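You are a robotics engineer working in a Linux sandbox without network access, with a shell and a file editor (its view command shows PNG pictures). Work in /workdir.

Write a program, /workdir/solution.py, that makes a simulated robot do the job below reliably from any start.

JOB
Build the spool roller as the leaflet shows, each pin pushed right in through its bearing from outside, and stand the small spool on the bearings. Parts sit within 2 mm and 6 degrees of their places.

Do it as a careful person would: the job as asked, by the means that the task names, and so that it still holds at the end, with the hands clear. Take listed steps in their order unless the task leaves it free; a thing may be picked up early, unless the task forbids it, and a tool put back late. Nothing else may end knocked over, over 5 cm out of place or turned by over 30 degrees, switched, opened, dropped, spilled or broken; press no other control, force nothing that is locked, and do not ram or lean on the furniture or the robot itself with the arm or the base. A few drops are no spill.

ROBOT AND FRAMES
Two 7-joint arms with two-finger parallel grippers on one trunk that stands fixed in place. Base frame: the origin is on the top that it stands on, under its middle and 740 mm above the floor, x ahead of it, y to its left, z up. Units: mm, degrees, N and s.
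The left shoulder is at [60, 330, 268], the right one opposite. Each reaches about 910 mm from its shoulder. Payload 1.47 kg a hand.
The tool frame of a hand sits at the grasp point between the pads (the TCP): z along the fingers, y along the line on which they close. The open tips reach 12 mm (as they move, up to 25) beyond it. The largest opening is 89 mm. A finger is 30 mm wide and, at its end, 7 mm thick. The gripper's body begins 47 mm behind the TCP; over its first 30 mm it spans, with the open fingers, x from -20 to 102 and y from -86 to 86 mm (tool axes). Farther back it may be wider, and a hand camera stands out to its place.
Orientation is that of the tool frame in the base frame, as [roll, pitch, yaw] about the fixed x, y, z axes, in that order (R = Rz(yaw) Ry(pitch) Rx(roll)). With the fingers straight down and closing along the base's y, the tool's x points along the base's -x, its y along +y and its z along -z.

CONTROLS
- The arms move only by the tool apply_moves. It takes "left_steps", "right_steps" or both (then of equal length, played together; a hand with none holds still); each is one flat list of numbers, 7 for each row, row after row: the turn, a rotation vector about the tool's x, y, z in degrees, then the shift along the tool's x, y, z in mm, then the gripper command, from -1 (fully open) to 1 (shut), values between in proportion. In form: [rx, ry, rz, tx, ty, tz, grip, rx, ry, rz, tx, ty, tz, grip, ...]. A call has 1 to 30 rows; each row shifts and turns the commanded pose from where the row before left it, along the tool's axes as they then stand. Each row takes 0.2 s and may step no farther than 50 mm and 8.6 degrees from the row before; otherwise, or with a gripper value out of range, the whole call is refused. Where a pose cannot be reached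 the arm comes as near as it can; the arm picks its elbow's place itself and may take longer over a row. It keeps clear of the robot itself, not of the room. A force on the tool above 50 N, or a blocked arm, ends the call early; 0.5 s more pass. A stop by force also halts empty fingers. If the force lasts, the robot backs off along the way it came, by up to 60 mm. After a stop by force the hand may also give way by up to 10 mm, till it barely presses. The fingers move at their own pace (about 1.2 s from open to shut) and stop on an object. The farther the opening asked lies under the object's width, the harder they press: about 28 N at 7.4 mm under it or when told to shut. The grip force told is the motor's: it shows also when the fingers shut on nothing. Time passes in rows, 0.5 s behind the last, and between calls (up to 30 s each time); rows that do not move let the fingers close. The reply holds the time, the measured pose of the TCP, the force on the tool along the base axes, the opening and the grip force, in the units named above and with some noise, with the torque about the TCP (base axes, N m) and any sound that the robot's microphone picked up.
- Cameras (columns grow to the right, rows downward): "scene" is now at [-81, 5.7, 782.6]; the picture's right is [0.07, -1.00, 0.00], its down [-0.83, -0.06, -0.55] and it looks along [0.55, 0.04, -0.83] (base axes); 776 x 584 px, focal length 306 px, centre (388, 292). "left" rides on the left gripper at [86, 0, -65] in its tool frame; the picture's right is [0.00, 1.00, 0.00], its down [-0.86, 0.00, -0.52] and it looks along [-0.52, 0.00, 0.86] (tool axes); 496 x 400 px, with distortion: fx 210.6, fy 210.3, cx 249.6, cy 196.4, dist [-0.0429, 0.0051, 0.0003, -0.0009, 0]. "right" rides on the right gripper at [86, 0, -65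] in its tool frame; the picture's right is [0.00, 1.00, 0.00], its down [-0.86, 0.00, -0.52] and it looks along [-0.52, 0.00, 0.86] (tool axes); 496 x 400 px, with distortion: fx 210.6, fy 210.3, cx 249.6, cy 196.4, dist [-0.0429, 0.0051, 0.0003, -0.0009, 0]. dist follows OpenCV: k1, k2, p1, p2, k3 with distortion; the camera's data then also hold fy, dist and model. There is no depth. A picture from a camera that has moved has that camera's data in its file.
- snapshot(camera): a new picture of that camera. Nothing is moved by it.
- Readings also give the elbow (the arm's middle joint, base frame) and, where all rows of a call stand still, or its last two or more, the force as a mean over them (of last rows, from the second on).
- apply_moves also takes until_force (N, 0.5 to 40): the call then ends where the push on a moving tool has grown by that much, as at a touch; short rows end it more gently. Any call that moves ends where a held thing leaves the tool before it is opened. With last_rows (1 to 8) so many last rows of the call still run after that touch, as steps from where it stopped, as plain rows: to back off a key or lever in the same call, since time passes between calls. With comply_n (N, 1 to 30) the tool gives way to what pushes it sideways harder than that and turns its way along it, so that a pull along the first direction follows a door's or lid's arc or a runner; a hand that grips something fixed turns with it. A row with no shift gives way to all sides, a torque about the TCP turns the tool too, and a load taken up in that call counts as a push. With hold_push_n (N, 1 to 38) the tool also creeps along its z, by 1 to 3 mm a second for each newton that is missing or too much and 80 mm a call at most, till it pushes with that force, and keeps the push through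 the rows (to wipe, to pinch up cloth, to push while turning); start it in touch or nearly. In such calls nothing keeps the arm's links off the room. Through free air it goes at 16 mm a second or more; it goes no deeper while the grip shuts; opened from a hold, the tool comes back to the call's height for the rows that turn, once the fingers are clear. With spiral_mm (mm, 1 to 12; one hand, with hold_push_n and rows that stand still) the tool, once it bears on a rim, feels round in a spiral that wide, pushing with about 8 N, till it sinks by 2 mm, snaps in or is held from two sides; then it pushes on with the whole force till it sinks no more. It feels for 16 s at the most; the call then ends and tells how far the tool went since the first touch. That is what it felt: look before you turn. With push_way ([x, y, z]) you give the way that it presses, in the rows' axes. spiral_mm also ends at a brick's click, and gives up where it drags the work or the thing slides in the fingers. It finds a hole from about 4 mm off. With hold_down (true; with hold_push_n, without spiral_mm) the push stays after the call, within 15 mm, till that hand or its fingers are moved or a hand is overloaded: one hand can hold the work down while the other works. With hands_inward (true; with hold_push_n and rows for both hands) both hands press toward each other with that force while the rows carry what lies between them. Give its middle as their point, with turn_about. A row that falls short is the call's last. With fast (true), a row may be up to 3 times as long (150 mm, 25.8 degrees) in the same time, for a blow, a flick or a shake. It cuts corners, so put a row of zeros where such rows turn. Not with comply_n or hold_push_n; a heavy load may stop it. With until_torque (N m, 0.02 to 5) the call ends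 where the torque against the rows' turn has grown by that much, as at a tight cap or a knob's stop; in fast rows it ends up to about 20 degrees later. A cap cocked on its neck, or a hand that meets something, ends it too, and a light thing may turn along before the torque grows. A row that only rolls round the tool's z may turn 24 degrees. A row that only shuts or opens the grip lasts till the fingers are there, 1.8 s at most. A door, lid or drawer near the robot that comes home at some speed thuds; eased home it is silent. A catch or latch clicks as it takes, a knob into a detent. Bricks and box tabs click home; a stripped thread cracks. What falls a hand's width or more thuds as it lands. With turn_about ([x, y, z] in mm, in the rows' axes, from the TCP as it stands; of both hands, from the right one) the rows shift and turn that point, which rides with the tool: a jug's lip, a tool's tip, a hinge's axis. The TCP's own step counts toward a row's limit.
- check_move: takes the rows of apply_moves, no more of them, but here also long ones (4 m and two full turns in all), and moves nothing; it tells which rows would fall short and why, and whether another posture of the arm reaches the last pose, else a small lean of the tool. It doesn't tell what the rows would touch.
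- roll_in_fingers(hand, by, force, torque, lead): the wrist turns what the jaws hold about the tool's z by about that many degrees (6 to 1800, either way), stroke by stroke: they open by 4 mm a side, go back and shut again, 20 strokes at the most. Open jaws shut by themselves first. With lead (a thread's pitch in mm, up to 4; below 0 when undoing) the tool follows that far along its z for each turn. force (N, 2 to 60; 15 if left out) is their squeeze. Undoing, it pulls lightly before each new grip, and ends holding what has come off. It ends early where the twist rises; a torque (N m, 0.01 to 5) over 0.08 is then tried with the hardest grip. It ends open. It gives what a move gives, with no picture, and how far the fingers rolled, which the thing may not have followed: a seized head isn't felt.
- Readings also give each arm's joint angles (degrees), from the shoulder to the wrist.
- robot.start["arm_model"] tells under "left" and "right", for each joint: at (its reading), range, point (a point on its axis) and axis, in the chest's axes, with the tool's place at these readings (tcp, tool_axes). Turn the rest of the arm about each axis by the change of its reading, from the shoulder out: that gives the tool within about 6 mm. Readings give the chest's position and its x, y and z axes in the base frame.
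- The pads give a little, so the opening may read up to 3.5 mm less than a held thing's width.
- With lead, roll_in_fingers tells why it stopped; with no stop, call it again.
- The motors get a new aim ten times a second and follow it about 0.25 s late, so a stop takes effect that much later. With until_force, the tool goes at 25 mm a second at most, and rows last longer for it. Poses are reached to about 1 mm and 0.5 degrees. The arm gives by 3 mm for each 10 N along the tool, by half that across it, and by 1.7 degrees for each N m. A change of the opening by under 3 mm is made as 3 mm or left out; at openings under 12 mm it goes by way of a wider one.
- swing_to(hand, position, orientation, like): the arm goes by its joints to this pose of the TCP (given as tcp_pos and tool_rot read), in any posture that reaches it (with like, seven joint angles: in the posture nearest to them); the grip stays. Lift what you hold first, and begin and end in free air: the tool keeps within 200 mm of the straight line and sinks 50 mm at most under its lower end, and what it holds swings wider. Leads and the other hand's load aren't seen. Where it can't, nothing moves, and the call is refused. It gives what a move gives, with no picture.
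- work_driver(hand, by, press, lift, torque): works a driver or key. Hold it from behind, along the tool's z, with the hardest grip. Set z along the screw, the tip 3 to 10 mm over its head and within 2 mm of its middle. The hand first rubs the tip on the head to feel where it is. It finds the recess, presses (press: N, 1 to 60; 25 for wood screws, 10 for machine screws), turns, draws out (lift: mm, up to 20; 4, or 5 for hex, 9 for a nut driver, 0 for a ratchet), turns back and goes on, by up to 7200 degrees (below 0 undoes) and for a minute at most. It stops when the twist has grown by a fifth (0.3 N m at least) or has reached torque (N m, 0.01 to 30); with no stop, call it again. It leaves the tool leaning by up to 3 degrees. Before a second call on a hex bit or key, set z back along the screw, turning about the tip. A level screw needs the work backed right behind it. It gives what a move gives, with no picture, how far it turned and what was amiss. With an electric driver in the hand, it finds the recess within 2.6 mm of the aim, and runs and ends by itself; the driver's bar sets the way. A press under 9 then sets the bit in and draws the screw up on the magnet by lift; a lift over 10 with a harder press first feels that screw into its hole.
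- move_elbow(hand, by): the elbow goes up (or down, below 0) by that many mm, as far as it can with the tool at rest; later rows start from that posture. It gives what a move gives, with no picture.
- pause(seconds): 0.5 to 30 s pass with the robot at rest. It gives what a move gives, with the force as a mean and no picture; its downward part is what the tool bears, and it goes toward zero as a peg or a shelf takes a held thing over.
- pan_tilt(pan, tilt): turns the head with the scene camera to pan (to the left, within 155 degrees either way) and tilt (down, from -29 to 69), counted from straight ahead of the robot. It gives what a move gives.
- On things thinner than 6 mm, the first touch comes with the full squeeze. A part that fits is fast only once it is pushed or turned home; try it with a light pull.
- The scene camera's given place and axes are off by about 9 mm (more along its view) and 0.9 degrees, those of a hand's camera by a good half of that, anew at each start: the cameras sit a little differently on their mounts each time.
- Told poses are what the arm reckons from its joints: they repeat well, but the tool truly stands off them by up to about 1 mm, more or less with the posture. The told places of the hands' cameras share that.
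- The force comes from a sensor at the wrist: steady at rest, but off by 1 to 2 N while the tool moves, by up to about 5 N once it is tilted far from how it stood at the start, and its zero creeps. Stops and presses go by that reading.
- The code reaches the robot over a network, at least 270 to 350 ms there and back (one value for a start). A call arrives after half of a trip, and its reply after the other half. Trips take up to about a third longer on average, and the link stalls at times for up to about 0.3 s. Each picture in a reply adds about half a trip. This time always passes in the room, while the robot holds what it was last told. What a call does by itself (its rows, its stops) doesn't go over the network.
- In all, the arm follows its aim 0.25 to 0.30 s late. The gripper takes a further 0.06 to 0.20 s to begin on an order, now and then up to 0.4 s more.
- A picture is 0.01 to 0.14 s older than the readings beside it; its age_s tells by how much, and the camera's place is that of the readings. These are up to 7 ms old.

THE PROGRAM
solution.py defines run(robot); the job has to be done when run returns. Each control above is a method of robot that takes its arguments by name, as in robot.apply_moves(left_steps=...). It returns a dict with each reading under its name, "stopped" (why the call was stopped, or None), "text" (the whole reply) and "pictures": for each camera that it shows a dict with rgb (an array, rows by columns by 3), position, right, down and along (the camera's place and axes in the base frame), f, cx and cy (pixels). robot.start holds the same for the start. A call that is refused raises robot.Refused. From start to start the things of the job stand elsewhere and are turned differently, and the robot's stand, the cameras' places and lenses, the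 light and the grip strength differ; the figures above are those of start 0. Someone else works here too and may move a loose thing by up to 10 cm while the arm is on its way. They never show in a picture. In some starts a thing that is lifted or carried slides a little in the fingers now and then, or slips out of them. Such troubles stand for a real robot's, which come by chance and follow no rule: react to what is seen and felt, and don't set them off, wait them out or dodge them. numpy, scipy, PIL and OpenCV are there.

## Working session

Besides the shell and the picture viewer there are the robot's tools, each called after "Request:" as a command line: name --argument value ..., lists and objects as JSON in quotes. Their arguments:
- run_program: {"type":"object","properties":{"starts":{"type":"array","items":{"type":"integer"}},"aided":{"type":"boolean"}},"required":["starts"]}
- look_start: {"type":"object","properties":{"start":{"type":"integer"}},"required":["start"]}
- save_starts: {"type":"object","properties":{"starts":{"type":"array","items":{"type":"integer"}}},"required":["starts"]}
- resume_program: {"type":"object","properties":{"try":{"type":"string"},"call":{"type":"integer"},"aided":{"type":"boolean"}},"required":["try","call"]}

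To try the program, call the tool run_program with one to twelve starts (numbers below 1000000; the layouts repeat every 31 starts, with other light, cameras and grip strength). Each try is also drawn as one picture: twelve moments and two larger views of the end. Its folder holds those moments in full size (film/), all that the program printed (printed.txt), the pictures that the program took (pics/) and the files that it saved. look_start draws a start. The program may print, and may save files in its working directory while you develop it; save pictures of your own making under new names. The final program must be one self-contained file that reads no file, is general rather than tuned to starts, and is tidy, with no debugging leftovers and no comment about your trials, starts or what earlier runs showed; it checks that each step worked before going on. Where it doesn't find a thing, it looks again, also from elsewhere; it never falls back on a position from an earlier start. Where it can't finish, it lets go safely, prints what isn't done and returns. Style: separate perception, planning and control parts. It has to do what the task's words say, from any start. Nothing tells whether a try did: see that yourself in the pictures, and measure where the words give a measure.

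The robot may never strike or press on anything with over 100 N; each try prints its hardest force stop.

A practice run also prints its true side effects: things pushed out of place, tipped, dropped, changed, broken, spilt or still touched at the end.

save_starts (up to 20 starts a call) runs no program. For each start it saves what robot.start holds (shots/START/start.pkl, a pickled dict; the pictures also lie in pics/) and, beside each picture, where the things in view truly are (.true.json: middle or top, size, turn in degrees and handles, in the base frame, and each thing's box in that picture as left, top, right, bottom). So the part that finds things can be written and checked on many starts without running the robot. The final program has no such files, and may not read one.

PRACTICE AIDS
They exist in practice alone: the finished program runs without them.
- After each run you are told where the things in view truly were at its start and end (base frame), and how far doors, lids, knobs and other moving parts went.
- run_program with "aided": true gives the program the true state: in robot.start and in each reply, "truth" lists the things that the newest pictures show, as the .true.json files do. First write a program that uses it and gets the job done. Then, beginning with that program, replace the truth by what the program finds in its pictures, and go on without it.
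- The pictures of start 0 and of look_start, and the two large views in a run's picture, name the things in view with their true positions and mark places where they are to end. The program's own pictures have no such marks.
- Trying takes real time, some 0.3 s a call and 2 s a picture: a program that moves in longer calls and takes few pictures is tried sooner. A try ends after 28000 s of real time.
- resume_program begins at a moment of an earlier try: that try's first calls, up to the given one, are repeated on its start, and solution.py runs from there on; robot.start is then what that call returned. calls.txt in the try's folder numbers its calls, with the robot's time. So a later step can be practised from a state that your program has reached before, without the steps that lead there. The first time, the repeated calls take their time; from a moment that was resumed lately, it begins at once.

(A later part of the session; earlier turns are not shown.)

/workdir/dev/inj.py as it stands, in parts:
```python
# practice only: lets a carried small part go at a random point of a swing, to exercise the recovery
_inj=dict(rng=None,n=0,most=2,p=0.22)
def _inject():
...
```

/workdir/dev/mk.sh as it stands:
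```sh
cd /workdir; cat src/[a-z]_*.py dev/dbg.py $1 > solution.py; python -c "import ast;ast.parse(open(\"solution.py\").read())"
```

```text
truly, at the end (base frame, mm): roller base middle [446.0, 80.0, 22.0], turned 87.0 degrees; skate bearing middle [398.0, -295.0, 21.0], turned 88.0 degrees; axle pin middle [493.0, -298.0, 11.0], turned 88.0 degrees; skate bearing middle [400.0, -239.0, 21.0], turned 88.0 degrees; axle pin middle [495.0, -243.0, 11.0], turned 88.0 degrees; skate bearing middle [403.0, -183.0, 21.0], turned 88.0 degrees; axle pin middle [488.0, -186.0, 11.0], turned 88.0 degrees; skate bearing middle [405.0, -127.0, 21.0], turned 88.0 degrees; axle pin middle [490.0, -130.0, 11.0], turned 88.0 degrees; small spool middle [483.0, 303.0, 76.0], turned 120.0 degrees; leaflet middle [217.0, 31.0, 133.0], turned 91.0 degrees; small spool tray middle [483.0, 303.0, 8.0], turned 120.0 degrees; roller parts tray middle [451.0, -213.0, 9.0], turned 88.0 degrees
Traceback (most recent call last):
  File "solution.py", line 2250, in run
    _run(robot)
    ~~~~^^^^^^^
  File "solution.py", line 2181, in run
    Job(robot).run()
    ~~~~~~~~~~~~~~^^
  File "solution.py", line 1610, in run
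    self.work()
    ~~~~~~~~~^^
  File "solution.py", line 1625, in work
    self.next_step()
    ~~~~~~~~~~~~~~^^
  File "solution.py", line 1647, in next_step
    self.survey()
    ~~~~~~~~~~~^^
  File "solution.py", line 2219, in f
    print('==',name,[x for x in a if isinstance(x,(tuple,list))],'t',self.link.reply['time_s'],'call',_c[0]);return old(self,*a,**k)
                                                                                                                    ~~~^^^^^^^^^^^^^
  File "solution.py", line 1709, in survey
    for picture in self.overviews():
                   ~~~~~~~~~~~~~~^^
  File "solution.py", line 1696, in overviews
    self.pilot.park(arm)
    ~~~~~~~~~~~~~~~^^^^^
  File "solution.py", line 1563, in park
    self.go(arm, [[pose] for pose in poses], FULL_OPENING, blocks)
    ~~~~~~~^^^^^^^^^^^^^^^^^^^^^^^^^^^^^^^^^^^^^^^^^^^^^^^^^^^^^^^
  File "solution.py", line 1550, in go
    if self.travel(arm, paths[path][0], postures[path, elbow, 0]):
       ~~~~~~~~~~~^^^^^^^^^^^^^^^^^^^^^^^^^^^^^^^^^^^^^^^^^^^^^^^
  File "solution.py", line 2265, in travel
    if _inj['rng'] is None: _inj['rng']=np.random.default_rng(int(abs(np.sum(self.planner.bench.base[:2,3]))*100)+SEED)
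                                                                             ~~~~~~~~~~~~~~~~~~~~~~~^^^^^^
TypeError: 'NoneType' object is not subscriptable

start 4: the program crashed; ended at 0 s after 0 calls; force stops 0; side effects: none; picture: runs/042_start4/film.png
truly, at the start (base frame, mm): roller base middle [494.0, 28.0, 22.0], turned 119.0 degrees; skate bearing middle [401.0, -303.0, 21.0], turned 93.0 degrees; axle pin middle [496.0, -299.0, 11.0], turned 93.0 degrees; skate bearing middle [399.0, -248.0, 21.0], turned 93.0 degrees; axle pin middle [493.0, -243.0, 11.0], turned 93.0 degrees; skate bearing middle [396.0, -192.0, 21.0], turned 93.0 degrees; axle pin middle [481.0, -187.0, 11.0], turned 93.0 degrees; skate bearing middle [393.0, -136.0, 21.0], turned 93.0 degrees; axle pin middle [478.0, -131.0, 11.0], turned 93.0 degrees; small spool middle [500.0, 346.0, 76.0], turned 64.0 degrees; leaflet middle [189.0, 26.0, 133.0], turned 83.0 degrees; roller parts tray middle [447.0, -217.0, 9.0], turned 93.0 degrees
truly, at the end (base frame, mm): roller base middle [494.0, 28.0, 22.0], turned 119.0 degrees; skate bearing middle [401.0, -303.0, 21.0], turned 93.0 degrees; axle pin middle [496.0, -299.0, 11.0], turned 93.0 degrees; skate bearing middle [399.0, -248.0, 21.0], turned 93.0 degrees; axle pin middle [493.0, -243.0, 11.0], turned 93.0 degrees; skate bearing middle [396.0, -192.0, 21.0], turned 93.0 degrees; axle pin middle [481.0, -187.0, 11.0], turned 93.0 degrees; skate bearing middle [393.0, -136.0, 21.0], turned 93.0 degrees; axle pin middle [478.0, -131.0, 11.0], turned 93.0 degrees; small spool middle [500.0, 346.0, 76.0], turned 64.0 degrees; leaflet middle [189.0, 26.0, 133.0], turned 83.0 degrees; roller parts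 tray middle [447.0, -217.0, 9.0], turned 93.0 degrees
Traceback (most recent call last):
  File "solution.py", line 2250, in run
    _run(robot)
    ~~~~^^^^^^^
  File "solution.py", line 2181, in run
    Job(robot).run()
    ~~~~~~~~~~~~~~^^
  File "solution.py", line 1610, in run
    self.work()
    ~~~~~~~~~^^
  File "solution.py", line 1625, in work
    self.next_step()
    ~~~~~~~~~~~~~~^^
  File "solution.py", line 1647, in next_step
    self.survey()
    ~~~~~~~~~~~^^
  File "solution.py", line 2219, in f
    print('==',name,[x for x in a if isinstance(x,(tuple,list))],'t',self.link.reply['time_s'],'call',_c[0]);return old(self,*a,**k)
                                                                                                                    ~~~^^^^^^^^^^^^^
  File "solution.py", line 1709, in survey
    for picture in self.overviews():
                   ~~~~~~~~~~~~~~^^
  File "solution.py", line 1696, in overviews
    self.pilot.park(arm)
    ~~~~~~~~~~~~~~~^^^^^
  File "solution.py", line 1563, in park
    self.go(arm, [[pose] for pose in poses], FULL_OPENING, blocks)
    ~~~~~~~^^^^^^^^^^^^^^^^^^^^^^^^^^^^^^^^^^^^^^^^^^^^^^^^^^^^^^^
  File "solution.py", line 1550, in go
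    if self.travel(arm, paths[path][0], postures[path, elbow, 0]):
       ~~~~~~~~~~~^^^^^^^^^^^^^^^^^^^^^^^^^^^^^^^^^^^^^^^^^^^^^^^
  File "solution.py", line 2265, in travel
    if _inj['rng'] is None: _inj['rng']=np.random.default_rng(int(abs(np.sum(self.planner.bench.base[:2,3]))*100)+SEED)
                                                                             ~~~~~~~~~~~~~~~~~~~~~~~^^^^^^
TypeError: 'NoneType' object is not subscriptable

start 5: the program crashed; ended at 0 s after 0 calls; force stops 0; side effects: none; picture: runs/042_start5/film.png
truly, at the start (base frame, mm): roller base middle [472.0, -70.0, 22.0], turned 87.0 degrees; skate bearing middle [400.0, -406.0, 21.0], turned 90.0 degrees; axle pin middle [495.0, -405.0, 11.0], turned 90.0 degrees; skate bearing middle [399.0, -350.0, 21.0], turned 90.0 degrees; axle pin middle [494.0, -349.0, 11.0], turned 90.0 degrees; skate bearing middle [399.0, -294.0, 21.0], turned 90.0 degrees; axle pin middle [484.0, -294.0, 11.0], turned 90.0 degrees; skate bearing middle [398.0, -238.0, 21.0], turned 90.0 degrees; axle pin middle [483.0, -238.0, 11.0], turned 90.0 degrees; small spool middle [474.0, 215.0, 76.0], turned 54.0 degrees; roller parts tray middle [449.0, -322.0, 9.0], turned 90.0 degrees; leaflet middle [181.0, -31.0, 133.0], turned 90.0 degrees; small spool tray middle [474.0, 215.0, 8.0], turned 54.0 degrees
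truly, at the end (base frame, mm): roller base middle [472.0, -70.0, 22.0], turned 87.0 degrees; skate bearing middle [400.0, -406.0, 21.0], turned 90.0 degrees; axle pin middle [495.0, -405.0, 11.0], turned 90.0 degrees; skate bearing middle [399.0, -350.0, 21.0], turned 90.0 degrees; axle pin middle [494.0, -349.0, 11.0], turned 90.0 degrees; skate bearing middle [399.0, -294.0, 21.0], turned 90.0 degrees; axle pin middle [484.0, -294.0, 11.0], turned 90.0 degrees; skate bearing middle [398.0, -238.0, 21.0], turned 90.0 degrees; axle pin middle [483.0, -238.0, 11.0], turned 90.0 degrees; small spool middle [474.0, 215.0, 76.0], turned 54.0 degrees; roller parts tray middle [449.0, -322.0, 9.0], turned 90.0 degrees; leaflet middle [181.0, -31.0, 133.0], turned 90.0 degrees; small spool tray middle [474.0, 215.0, 8.0], turned 54.0 degrees
Traceback (most recent call last):
  File "solution.py", line 2250, in run
    _run(robot)
    ~~~~^^^^^^^
  File "solution.py", line 2181, in run
    Job(robot).run()
    ~~~~~~~~~~~~~~^^
  File "solution.py", line 1610, in run
    self.work()
    ~~~~~~~~~^^
  File "solution.py", line 1625, in work
    self.next_step()
    ~~~~~~~~~~~~~~^^
  File "solution.py", line 1647, in next_step
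    self.survey()
    ~~~~~~~~~~~^^
  File "solution.py", line 2219, in f
    print('==',name,[x for x in a if isinstance(x,(tuple,list))],'t',self.link.reply['time_s'],'call',_c[0]);return old(self,*a,**k)
                                                                                                                    ~~~^^^^^^^^^^^^^
  File "solution.py", line 1709, in survey
    for picture in self.overviews():
                   ~~~~~~~~~~~~~~^^
  File "solution.py", line 1696, in overviews
    self.pilot.park(arm)
    ~~~~~~~~~~~~~~~^^^^^
  File "solution.py", line 1563, in park
    self.go(arm, [[pose] for pose in poses], FULL_OPENING, blocks)
    ~~~~~~~^^^^^^^^^^^^^^^^^^^^^^^^^^^^^^^^^^^^^^^^^^^^^^^^^^^^^^^
  File "solution.py", line 1550, in go
    if self.travel(arm, paths[path][0], postures[path, elbow, 0]):
       ~~~~~~~~~~~^^^^^^^^^^^^^^^^^^^^^^^^^^^^^^^^^^^^^^^^^^^^^^^
  File "solution.py", line 2265, in travel
    if _inj['rng'] is None: _inj['rng']=np.random.default_rng(int(abs(np.sum(self.planner.bench.base[:2,3]))*100)+SEED)
                                                                             ~~~~~~~~~~~~~~~~~~~~~~~^^^^^^
TypeError: 'NoneType' object is not subscriptable

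start 6: the program crashed; ended at 0 s after 0 calls; force stops 0; side effects: none; picture: runs/042_start6/film.png
truly, at the start (base frame, mm): roller base middle [443.0, 53.0, 22.0], turned 61.0 degrees; skate bearing middle [147.0, -137.0, 21.0], turned 46.0 degrees; axle pin middle [215.0, -203.0, 11.0], turned 46.0 degrees; skate bearing middle [186.0, -97.0, 21.0], turned 46.0 degrees; axle pin middle [254.0, -163.0, 11.0], turned 46.0 degrees; skate bearing middle [225.0, -57.0, 21.0], turned 46.0 degrees; axle pin middle [286.0, -116.0, 11.0], turned 46.0 degrees; skate bearing middle [264.0, -16.0, 21.0], turned 46.0 degrees; axle pin middle [325.0, -75.0, 11.0], turned 46.0 degrees; small spool middle [638.0, 256.0, 76.0], turned 59.0 degrees; small spool tray middle [638.0, 256.0, 8.0], turned 59.0 degrees; leaflet middle [233.0, 262.0, 133.0], turned 46.0 degrees; roller parts tray middle [242.0, -111.0, 9.0], turned 46.0 degrees
truly, at the end (base frame, mm): roller base middle [443.0, 53.0, 22.0], turned 61.0 degrees; skate bearing middle [147.0, -137.0, 21.0], turned 46.0 degrees; axle pin middle [215.0, -203.0, 11.0], turned 46.0 degrees; skate bearing middle [186.0, -97.0, 21.0], turned 46.0 degrees; axle pin middle [254.0, -163.0, 11.0], turned 46.0 degrees; skate bearing middle [225.0, -57.0, 21.0], turned 46.0 degrees; axle pin middle [286.0, -116.0, 11.0], turned 46.0 degrees; skate bearing middle [264.0, -16.0, 21.0], turned 46.0 degrees; axle pin middle [325.0, -75.0, 11.0], turned 46.0 degrees; small spool middle [638.0, 256.0, 76.0], turned 59.0 degrees; small spool tray middle [638.0, 256.0, 8.0], turned 59.0 degrees; leaflet middle [233.0, 262.0, 133.0], turned 46.0 degrees; roller parts tray middle [242.0, -111.0, 9.0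], turned 46.0 degrees
Traceback (most recent call last):
  File "solution.py", line 2250, in run
    _run(robot)
    ~~~~^^^^^^^
  File "solution.py", line 2181, in run
    Job(robot).run()
    ~~~~~~~~~~~~~~^^
  File "solution.py", line 1610, in run
    self.work()
    ~~~~~~~~~^^
  File "solution.py", line 1625, in work
    self.next_step()
    ~~~~~~~~~~~~~~^^
  File "solution.py", line 1647, in next_step
    self.survey()
    ~~~~~~~~~~~^^
  File "solution.py", line 2219, in f
    print('==',name,[x for x in a if isinstance(x,(tuple,list))],'t',self.link.reply['time_s'],'call',_c[0]);return old(self,*a,**k)
                                                                                                                    ~~~^^^^^^^^^^^^^
  File "solution.py", line 1709, in survey
    for picture in self.overviews():
                   ~~~~~~~~~~~~~~^^
  File "solution.py", line 1696, in overviews
    self.pilot.park(arm)
    ~~~~~~~~~~~~~~~^^^^^
  File "solution.py", line 1563, in park
    self.go(arm, [[pose] for pose in poses], FULL_OPENING, blocks)
    ~~~~~~~^^^^^^^^^^^^^^^^^^^^^^^^^^^^^^^^^^^^^^^^^^^^^^^^^^^^^^^
  File "solution.py", line 1550, in go
    if self.travel(arm, paths[path][0], postures[path, elbow, 0]):
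       ~~~~~~~~~~~^^^^^^^^^^^^^^^^^^^^^^^^^^^^^^^^^^^^^^^^^^^^^^^
  File "solution.py", line 2265, in travel
    if _inj['rng'] is None: _inj['rng']=np.random.default_rng(int(abs(np.sum(self.planner.bench.base[:2,3]))*100)+SEED)
                                                                             ~~~~~~~~~~~~~~~~~~~~~~~^^^^^^
TypeError: 'NoneType' object is not subscriptable

start 7: the program crashed; ended at 0 s after 0 calls; force stops 0; side effects: none; picture: runs/042_start7/film.png
truly, at the start (base frame, mm): roller base middle [466.0, 51.0, 22.0], turned 88.0 degrees; skate bearing middle [396.0, -304.0, 21.0], turned 88.0 degrees; axle pin middle [491.0, -306.0, 11.0], turned 88.0 degrees; skate bearing middle [397.0, -248.0, 21.0], turned 88.0 degrees; axle pin middle [492.0, -250.0, 11.0], turned 88.0 degrees; skate bearing middle [399.0, -192.0, 21.0], turned 88.0 degrees; axle pin middle [484.0, -194.0, 11.0], turned 88.0 degrees; skate bearing middle [401.0, -136.0, 21.0], turned 88.0 degrees; axle pin middle [486.0, -138.0, 11.0], turned 88.0 degrees; small spool middle [491.0, 305.0, 76.0], turned 100.0 degrees; leaflet middle [209.0, 50.0, 133.0], turned 89.0 degrees; roller parts tray middle [448.0, -221.0, 9.0], turned 88.0 degrees; small spool tray middle [491.0, 305.0, 8.0], turned 100.0 degrees
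truly, at the end (base frame, mm): roller base middle [466.0, 51.0, 22.0], turned 88.0 degrees; skate bearing middle [396.0, -304.0, 21.0], turned 88.0 degrees; axle pin middle [491.0, -306.0, 11.0], turned 88.0 degrees; skate bearing middle [397.0, -248.0, 21.0], turned 88.0 degrees; axle pin middle [492.0, -250.0, 11.0], turned 88.0 degrees; skate bearing middle [399.0, -192.0, 21.0], turned 88.0 degrees; axle pin middle [484.0, -194.0, 11.0], turned 88.0 degrees; skate bearing middle [401.0, -136.0, 21.0], turned 88.0 degrees; axle pin middle [486.0, -138.0, 11.0], turned 88.0 degrees; small spool middle [491.0, 305.0, 76.0], turned 100.0 degrees; leaflet middle [209.0, 50.0, 133.0], turned 89.0 degrees; roller parts tray middle [448.0, -221.0, 9.0], turned 88.0 degrees; small spool tray middle [491.0, 305.0, 8.0], turned 100.0 degrees
Traceback (most recent call last):
  File "solution.py", line 2250, in run
    _run(robot)
    ~~~~^^^^^^^
  File "solution.py", line 2181, in run
    Job(robot).run()
    ~~~~~~~~~~~~~~^^
  File "solution.py", line 1610, in run
    self.work()
    ~~~~~~~~~^^
  File "solution.py", line 1625, in work
    self.next_step()
    ~~~~~~~~~~~~~~^^
  File "solution.py", line 1647, in next_step
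    self.survey()
    ~~~~~~~~~~~^^
  File "solution.py", line 2219, in f
    print('==',name,[x for x in a if isinstance(x,(tuple,list))],'t',self.link.reply['time_s'],'call',_c[0]);return old(self,*a,**k)
                                                                                                                    ~~~^^^^^^^^^^^^^
  File "solution.py", line 1709, in survey
    for picture in self.overviews():
                   ~~~~~~~~~~~~~~^^
  File "solution.py", line 1696, in overviews
    self.pilot.park(arm)
    ~~~~~~~~~~~~~~~^^^^^
  File "solution.py", line 1563, in park
    self.go(arm, [[pose] for pose in poses], FULL_OPENING, blocks)
    ~~~~~~~^^^^^^^^^^^^^^^^^^^^^^^^^^^^^^^^^^^^^^^^^^^^^^^^^^^^^^^
  File "solution.py", line 1550, in go
    if self.travel(arm, paths[path][0], postures[path, elbow, 0]):
       ~~~~~~~~~~~^^^^^^^^^^^^^^^^^^^^^^^^^^^^^^^^^^^^^^^^^^^^^^^
  File "solution.py", line 2265, in travel
    if _inj['rng'] is None: _inj['rng']=np.random.default_rng(int(abs(np.sum(self.planner.bench.base[:2,3]))*100)+SEED)
                                                                             ~~~~~~~~~~~~~~~~~~~~~~~^^^^^^
TypeError: 'NoneType' object is not subscriptable

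start 8: the program crashed; ended at 0 s after 0 calls; force stops 0; side effects: none; picture: runs/042_start8/film.png
truly, at the start (base frame, mm): roller base middle [472.0, 69.0, 22.0], turned 111.0 degrees; skate bearing middle [391.0, -278.0, 21.0], turned 85.0 degrees; axle pin middle [486.0, -286.0, 11.0], turned 85.0 degrees; skate bearing middle [396.0, -222.0, 21.0], turned 85.0 degrees; axle pin middle [490.0, -230.0, 11.0], turned 85.0 degrees; skate bearing middle [400.0, -166.0, 21.0], turned 85.0 degrees; axle pin middle [485.0, -173.0, 11.0], turned 85.0 degrees; skate bearing middle [405.0, -110.0, 21.0], turned 85.0 degrees; axle pin middle [490.0, -117.0, 11.0], turned 85.0 degrees; small spool middle [503.0, 298.0, 76.0], turned 61.0 degrees; leaflet middle [196.0, 25.0, 133.0], turned 91.0 degrees; roller parts tray middle [448.0, -198.0, 9.0], turned 85.0 degrees; small spool tray middle [503.0, 298.0, 8.0], turned 61.0 degrees
truly, at the end (base frame, mm): roller base middle [472.0, 69.0, 22.0], turned 111.0 degrees; skate bearing middle [391.0, -278.0, 21.0], turned 85.0 degrees; axle pin middle [486.0, -286.0, 11.0], turned 85.0 degrees; skate bearing middle [396.0, -222.0, 21.0], turned 85.0 degrees; axle pin middle [490.0, -230.0, 11.0], turned 85.0 degrees; skate bearing middle [400.0, -166.0, 21.0], turned 85.0 degrees; axle pin middle [485.0, -173.0, 11.0], turned 85.0 degrees; skate bearing middle [405.0, -110.0, 21.0], turned 85.0 degrees; axle pin middle [490.0, -117.0, 11.0], turned 85.0 degrees; small spool middle [503.0, 298.0, 76.0], turned 61.0 degrees; leaflet middle [196.0, 25.0, 133.0], turned 91.0 degrees; roller parts tray middle [448.0, -198.0, 9.0], turned 85.0 degrees; small spool tray middle [503.0, 298.0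, 8.0], turned 61.0 degrees
Traceback (most recent call last):
  File "solution.py", line 2250, in run
    _run(robot)
    ~~~~^^^^^^^
  File "solution.py", line 2181, in run
    Job(robot).run()
    ~~~~~~~~~~~~~~^^
  File "solution.py", line 1610, in run
    self.work()
    ~~~~~~~~~^^
  File "solution.py", line 1625, in work
    self.next_step()
    ~~~~~~~~~~~~~~^^
  File "solution.py", line 1647, in next_step
    self.survey()
    ~~~~~~~~~~~^^
  File "solution.py", line 2219, in f
    print('==',name,[x for x in a if isinstance(x,(tuple,list))],'t',self.link.reply['time_s'],'call',_c[0]);return old(self,*a,**k)
                                                                                                                    ~~~^^^^^^^^^^^^^
  File "solution.py", line 1709, in survey
    for picture in self.overviews():
                   ~~~~~~~~~~~~~~^^
  File "solution.py", line 1696, in overviews
    self.pilot.park(arm)
    ~~~~~~~~~~~~~~~^^^^^
  File "solution.py", line 1563, in park
    self.go(arm, [[pose] for pose in poses], FULL_OPENING, blocks)
    ~~~~~~~^^^^^^^^^^^^^^^^^^^^^^^^^^^^^^^^^^^^^^^^^^^^^^^^^^^^^^^
  File "solution.py", line 1550, in go
    if self.travel(arm, paths[path][0], postures[path, elbow, 0]):
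       ~~~~~~~~~~~^^^^^^^^^^^^^^^^^^^^^^^^^^^^^^^^^^^^^^^^^^^^^^^
  File "solution.py", line 2265, in travel
    if _inj['rng'] is None: _inj['rng']=np.random.default_rng(int(abs(np.sum(self.planner.bench.base[:2,3]))*100)+SEED)
                                                                             ~~~~~~~~~~~~~~~~~~~~~~~^^^^^^
TypeError: 'NoneType' object is not subscriptable

start 9: the program crashed; ended at 0 s after 0 calls; force stops 0; side effects: none; picture: runs/042_start9/film.png
truly, at the start (base frame, mm): roller base middle [411.0, 70.0, 22.0], turned 68.0 degrees; skate bearing middle [144.0, -151.0, 21.0], turned 38.0 degrees; axle pin middle [203.0, -226.0, 11.0], turned 38.0 degrees; skate bearing middle [188.0, -117.0, 21.0], turned 38.0 degrees; axle pin middle [247.0, -192.0, 11.0], turned 38.0 degrees; skate bearing middle [232.0, -82.0, 21.0], turned 38.0 degrees; axle pin middle [284.0, -149.0, 11.0], turned 38.0 degrees; skate bearing middle [276.0, -48.0, 21.0], turned 38.0 degrees; axle pin middle [329.0, -115.0, 11.0], turned 38.0 degrees; small spool middle [661.0, 231.0, 76.0], turned 35.0 degrees; leaflet middle [274.0, 238.0, 133.0], turned 78.0 degrees; roller parts tray middle [241.0, -139.0, 9.0], turned 38.0 degrees; small spool tray middle [661.0, 231.0, 8.0], turned 35.0 degrees
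truly, at the end (base frame, mm): roller base middle [411.0, 70.0, 22.0], turned 68.0 degrees; skate bearing middle [144.0, -151.0, 21.0], turned 38.0 degrees; axle pin middle [203.0, -226.0, 11.0], turned 38.0 degrees; skate bearing middle [188.0, -117.0, 21.0], turned 38.0 degrees; axle pin middle [247.0, -192.0, 11.0], turned 38.0 degrees; skate bearing middle [232.0, -82.0, 21.0], turned 38.0 degrees; axle pin middle [284.0, -149.0, 11.0], turned 38.0 degrees; skate bearing middle [276.0, -48.0, 21.0], turned 38.0 degrees; axle pin middle [329.0, -115.0, 11.0], turned 38.0 degrees; small spool middle [661.0, 231.0, 76.0], turned 35.0 degrees; leaflet middle [274.0, 238.0, 133.0], turned 78.0 degrees; roller parts tray middle [241.0, -139.0, 9.0], turned 38.0 degrees; small spool tray middle [661.0, 231.0, 8.0], turned 35.0 degrees
Traceback (most recent call last):
  File "solution.py", line 2250, in run
    _run(robot)
    ~~~~^^^^^^^
  File "solution.py", line 2181, in run
    Job(robot).run()
    ~~~~~~~~~~~~~~^^
  File "solution.py", line 1610, in run
    self.work()
    ~~~~~~~~~^^
  File "solution.py", line 1625, in work
    self.next_step()
    ~~~~~~~~~~~~~~^^
  File "solution.py", line 1647, in next_step
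    self.survey()
    ~~~~~~~~~~~^^
  File "solution.py", line 2219, in f
    print('==',name,[x for x in a if isinstance(x,(tuple,list))],'t',self.link.reply['time_s'],'call',_c[0]);return old(self,*a,**k)
                                                                                                                    ~~~^^^^^^^^^^^^^
  File "solution.py", line 1709, in survey
    for picture in self.overviews():
                   ~~~~~~~~~~~~~~^^
  File "solution.py", line 1696, in overviews
    self.pilot.park(arm)
    ~~~~~~~~~~~~~~~^^^^^
  File "solution.py", line 1563, in park
    self.go(arm, [[pose] for pose in poses], FULL_OPENING, blocks)
    ~~~~~~~^^^^^^^^^^^^^^^^^^^^^^^^^^^^^^^^^^^^^^^^^^^^^^^^^^^^^^^
  File "solution.py", line 1550, in go
    if self.travel(arm, paths[path][0], postures[path, elbow, 0]):
       ~~~~~~~~~~~^^^^^^^^^^^^^^^^^^^^^^^^^^^^^^^^^^^^^^^^^^^^^^^
  File "solution.py", line 2265, in travel
    if _inj['rng'] is None: _inj['rng']=np.random.default_rng(int(abs(np.sum(self.planner.bench.base[:2,3]))*100)+SEED)
                                                                             ~~~~~~~~~~~~~~~~~~~~~~~^^^^^^
TypeError: 'NoneType' object is not subscriptable

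start 10: the program crashed; ended at 0 s after 0 calls; force stops 0; side effects: none; picture: runs/042_start10/film.png
truly, at the start (base frame, mm): roller base middle [454.0, 76.0, 22.0], turned 75.0 degrees; skate bearing middle [156.0, -134.0, 21.0], turned 50.0 degrees; axle pin middle [228.0, -196.0, 11.0], turned 50.0 degrees; skate bearing middle [192.0, -92.0, 21.0], turned 50.0 degrees; axle pin middle [265.0, -153.0, 11.0], turned 50.0 degrees; skate bearing middle [229.0, -49.0, 21.0], turned 50.0 degrees; axle pin middle [293.0, -104.0, 11.0], turned 50.0 degrees; skate bearing middle [265.0, -6.0, 21.0], turned 50.0 degrees; axle pin middle [330.0, -62.0, 11.0], turned 50.0 degrees; small spool middle [607.0, 245.0, 76.0], turned 31.0 degrees; leaflet middle [254.0, 271.0, 133.0], turned 48.0 degrees; roller parts tray middle [249.0, -103.0, 9.0], turned 50.0 degrees; small spool tray middle [607.0, 245.0, 8.0], turned 31.0 degrees
truly, at the end (base frame, mm): roller base middle [454.0, 76.0, 22.0], turned 75.0 degrees; skate bearing middle [156.0, -134.0, 21.0], turned 50.0 degrees; axle pin middle [228.0, -196.0, 11.0], turned 50.0 degrees; skate bearing middle [192.0, -92.0, 21.0], turned 50.0 degrees; axle pin middle [265.0, -153.0, 11.0], turned 50.0 degrees; skate bearing middle [229.0, -49.0, 21.0], turned 50.0 degrees; axle pin middle [293.0, -104.0, 11.0], turned 50.0 degrees; skate bearing middle [265.0, -6.0, 21.0], turned 50.0 degrees; axle pin middle [330.0, -62.0, 11.0], turned 50.0 degrees; small spool middle [607.0, 245.0, 76.0], turned 31.0 degrees; leaflet middle [254.0, 271.0, 133.0], turned 48.0 degrees; roller parts tray middle [249.0, -103.0, 9.0], turned 50.0 degrees; small spool tray middle [607.0, 245.0, 8.0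], turned 31.0 degrees
Traceback (most recent call last):
  File "solution.py", line 2250, in run
    _run(robot)
    ~~~~^^^^^^^
  File "solution.py", line 2181, in run
    Job(robot).run()
    ~~~~~~~~~~~~~~^^
  File "solution.py", line 1610, in run
    self.work()
    ~~~~~~~~~^^
  File "solution.py", line 1625, in work
    self.next_step()
    ~~~~~~~~~~~~~~^^
  File "solution.py", line 1647, in next_step
    self.survey()
    ~~~~~~~~~~~^^
  File "solution.py", line 2219, in f
    print('==',name,[x for x in a if isinstance(x,(tuple,list))],'t',self.link.reply['time_s'],'call',_c[0]);return old(self,*a,**k)
                                                                                                                    ~~~^^^^^^^^^^^^^
  File "solution.py", line 1709, in survey
    for picture in self.overviews():
                   ~~~~~~~~~~~~~~^^
  File "solution.py", line 1696, in overviews
    self.pilot.park(arm)
    ~~~~~~~~~~~~~~~^^^^^
  File "solution.py", line 1563, in park
    self.go(arm, [[pose] for pose in poses], FULL_OPENING, blocks)
    ~~~~~~~^^^^^^^^^^^^^^^^^^^^^^^^^^^^^^^^^^^^^^^^^^^^^^^^^^^^^^^
  File "solution.py", line 1550, in go
    if self.travel(arm, paths[path][0], postures[path, elbow, 0]):
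       ~~~~~~~~~~~^^^^^^^^^^^^^^^^^^^^^^^^^^^^^^^^^^^^^^^^^^^^^^^
  File "solution.py", line 2265, in travel
    if _inj['rng'] is None: _inj['rng']=np.random.default_rng(int(abs(np.sum(self.planner.bench.base[:2,3]))*100)+SEED)
                                                                             ~~~~~~~~~~~~~~~~~~~~~~~^^^^^^
TypeError: 'NoneType' object is not subscriptable

start 12: the program crashed; ended at 0 s after 0 calls; force stops 0; side effects: none; picture: runs/042_start12/film.png
truly, at the start (base frame, mm): roller base middle [434.0, 93.0, 22.0], turned 81.0 degrees; skate bearing middle [143.0, -138.0, 21.0], turned 43.0 degrees; axle pin middle [208.0, -207.0, 11.0], turned 43.0 degrees; skate bearing middle [184.0, -100.0, 21.0], turned 43.0 degrees; axle pin middle [248.0, -169.0, 11.0], turned 43.0 degrees; skate bearing middle [225.0, -61.0, 21.0], turned 43.0 degrees; axle pin middle [283.0, -124.0, 11.0], turned 43.0 degrees; skate bearing middle [265.0, -23.0, 21.0], turned 43.0 degrees; axle pin middle [323.0, -85.0, 11.0], turned 43.0 degrees; small spool middle [640.0, 264.0, 76.0], turned 28.0 degrees; leaflet middle [236.0, 255.0, 133.0], turned 51.0 degrees; small spool tray middle [640.0, 264.0, 8.0], turned 28.0 degrees; roller parts tray middle [238.0, -117.0, 9.0], turned 43.0 degrees
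truly, at the end (base frame, mm): roller base middle [434.0, 93.0, 22.0], turned 81.0 degrees; skate bearing middle [143.0, -138.0, 21.0], turned 43.0 degrees; axle pin middle [208.0, -207.0, 11.0], turned 43.0 degrees; skate bearing middle [184.0, -100.0, 21.0], turned 43.0 degrees; axle pin middle [248.0, -169.0, 11.0], turned 43.0 degrees; skate bearing middle [225.0, -61.0, 21.0], turned 43.0 degrees; axle pin middle [283.0, -124.0, 11.0], turned 43.0 degrees; skate bearing middle [265.0, -23.0, 21.0], turned 43.0 degrees; axle pin middle [323.0, -85.0, 11.0], turned 43.0 degrees; small spool middle [640.0, 264.0, 76.0], turned 28.0 degrees; leaflet middle [236.0, 255.0, 133.0], turned 51.0 degrees; small spool tray middle [640.0, 264.0, 8.0], turned 28.0 degrees; roller parts tray middle [238.0, -117.0, 9.0], turned 43.0 degrees
Traceback (most recent call last):
  File "solution.py", line 2250, in run
    _run(robot)
    ~~~~^^^^^^^
  File "solution.py", line 2181, in run
    Job(robot).run()
    ~~~~~~~~~~~~~~^^
  File "solution.py", line 1610, in run
    self.work()
    ~~~~~~~~~^^
  File "solution.py", line 1625, in work
    self.next_step()
    ~~~~~~~~~~~~~~^^
  File "solution.py", line 1647, in next_step
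    self.survey()
    ~~~~~~~~~~~^^
  File "solution.py", line 2219, in f
    print('==',name,[x for x in a if isinstance(x,(tuple,list))],'t',self.link.reply['time_s'],'call',_c[0]);return old(self,*a,**k)
                                                                                                                    ~~~^^^^^^^^^^^^^
  File "solution.py", line 1709, in survey
    for picture in self.overviews():
                   ~~~~~~~~~~~~~~^^
  File "solution.py", line 1696, in overviews
    self.pilot.park(arm)
    ~~~~~~~~~~~~~~~^^^^^
  File "solution.py", line 1563, in park
    self.go(arm, [[pose] for pose in poses], FULL_OPENING, blocks)
    ~~~~~~~^^^^^^^^^^^^^^^^^^^^^^^^^^^^^^^^^^^^^^^^^^^^^^^^^^^^^^^
  File "solution.py", line 1550, in go
    if self.travel(arm, paths[path][0], postures[path, elbow, 0]):
       ~~~~~~~~~~~^^^^^^^^^^^^^^^^^^^^^^^^^^^^^^^^^^^^^^^^^^^^^^^
  File "solution.py", line 2265, in travel
    if _inj['rng'] is None: _inj['rng']=np.random.default_rng(int(abs(np.sum(self.planner.bench.base[:2,3]))*100)+SEED)
                                                                             ~~~~~~~~~~~~~~~~~~~~~~~^^^^^^
TypeError: 'NoneType' object is not subscriptable
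```

```bash
cd /workdir; python - <<'EOF'
s=open('dev/inj.py').read()
s=s.replace("if _inj['rng'] is None: _inj","if _inj['rng'] is None and arm.load is not None: _inj")
open('dev/inj.py','w').write(s)
EOF
sh dev/mk.sh dev/inj.py; rm -rf runs/042_*; du -sh runs; df -h /workdir | tail -1
```

```text
4.0G	runs
/dev/vda        252G  5.6G   76G   7% /
```

Request:
run_program --starts '[0,2]' --aided true

```text
start 0: the program ran to its end; ended at 766 s after 443 calls; force stops 1, the hardest at 51 N; side effects: none; picture: runs/043_start0/film.png
truly, at the start (base frame, mm): roller base middle [445.0, 103.0, 22.0], turned 48.0 degrees; skate bearing middle [144.0, -148.0, 21.0], turned 51.0 degrees; axle pin middle [217.0, -208.0, 11.0], turned 51.0 degrees; skate bearing middle [179.0, -104.0, 21.0], turned 51.0 degrees; axle pin middle [253.0, -164.0, 11.0], turned 51.0 degrees; skate bearing middle [214.0, -61.0, 21.0], turned 51.0 degrees; axle pin middle [280.0, -114.0, 11.0], turned 51.0 degrees; skate bearing middle [250.0, -17.0, 21.0], turned 51.0 degrees; axle pin middle [316.0, -71.0, 11.0], turned 51.0 degrees; small spool middle [659.0, 259.0, 76.0], turned 21.0 degrees; leaflet middle [223.0, 274.0, 133.0], turned 51.0 degrees; roller parts tray middle [235.0, -114.0, 9.0], turned 51.0 degrees
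truly, at the end (base frame, mm): roller base middle [412.0, 67.0, 22.0], turned 1.0 degrees; skate bearing middle [451.0, 89.0, 26.0], turned -179.0 degrees; axle pin middle [371.0, 96.0, 26.0], turned 1.0 degrees; skate bearing middle [452.0, 48.0, 25.0], turned -179.0 degrees; axle pin middle [372.0, 38.0, 26.0], turned -179.0 degrees; skate bearing middle [371.0, 88.0, 26.0], turned 1.0 degrees; axle pin middle [452.0, 40.0, 26.0], turned 1.0 degrees; skate bearing middle [372.0, 46.0, 26.0], turned 1.0 degrees; axle pin middle [451.0, 96.0, 26.0], turned -179.0 degrees; small spool middle [412.0, 67.0, 96.0], turned 1.0 degrees; small spool tray middle [659.0, 259.0, 8.0], turned 21.0 degrees; leaflet middle [223.0, 274.0, 133.0], turned 51.0 degrees
[call 89] Setback injected drop above BEARING [376. 100. 103.]
[call 89] Setback: the right hand has lost what it held.
[call 137]    stop 137 stopped in row 5 (left hand): the held thing left the tool; the commanded pose is now the measured one
[call 137] Setback: the left hand did not get there: stopped in row 5 (left hand): the held thing left the tool; the commanded pose is now th
[call 228]    stop 228 stopped in row 3 (left hand): the force on the tool passed its limit at 51 N (the readings are from after the stop); the commanded

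start 2: the program ran to its end; ended at 697 s after 401 calls; force stops 0; side effects: none; picture: runs/043_start2/film.png
truly, at the start (base frame, mm): roller base middle [499.0, 46.0, 22.0], turned 98.0 degrees; skate bearing middle [424.0, -319.0, 21.0], turned 100.0 degrees; axle pin middle [517.0, -302.0, 11.0], turned 100.0 degrees; skate bearing middle [414.0, -264.0, 21.0], turned 100.0 degrees; axle pin middle [507.0, -247.0, 11.0], turned 100.0 degrees; skate bearing middle [404.0, -209.0, 21.0], turned 100.0 degrees; axle pin middle [487.0, -194.0, 11.0], turned 100.0 degrees; skate bearing middle [394.0, -154.0, 21.0], turned 100.0 degrees; axle pin middle [477.0, -138.0, 11.0], turned 100.0 degrees; small spool middle [452.0, 358.0, 76.0], turned 89.0 degrees; roller parts tray middle [458.0, -227.0, 9.0], turned 100.0 degrees; leaflet middle [203.0, 36.0, 133.0], turned 95.0 degrees; small spool tray middle [452.0, 358.0, 8.0], turned 89.0 degrees
truly, at the end (base frame, mm): roller base middle [497.0, 32.0, 22.0], turned 179.0 degrees; axle pin middle [457.0, 3.0, 26.0], turned 179.0 degrees; skate bearing middle [537.0, 11.0, 26.0], turned 179.0 degrees; axle pin middle [537.0, 3.0, 26.0], turned 179.0 degrees; skate bearing middle [457.0, 11.0, 26.0], turned -1.0 degrees; small spool middle [497.0, 31.0, 96.0], turned -1.0 degrees; small spool tray middle [451.0, 357.0, 8.0], turned 89.0 degrees; roller parts tray middle [458.0, -227.0, 9.0], turned 100.0 degrees
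```

```bash
cd /workdir; sed -i 's/most=2,p=0.22/most=3,p=0.35/' dev/inj.py; sh dev/mk.sh dev/inj.py
```

```text
(no output)
```

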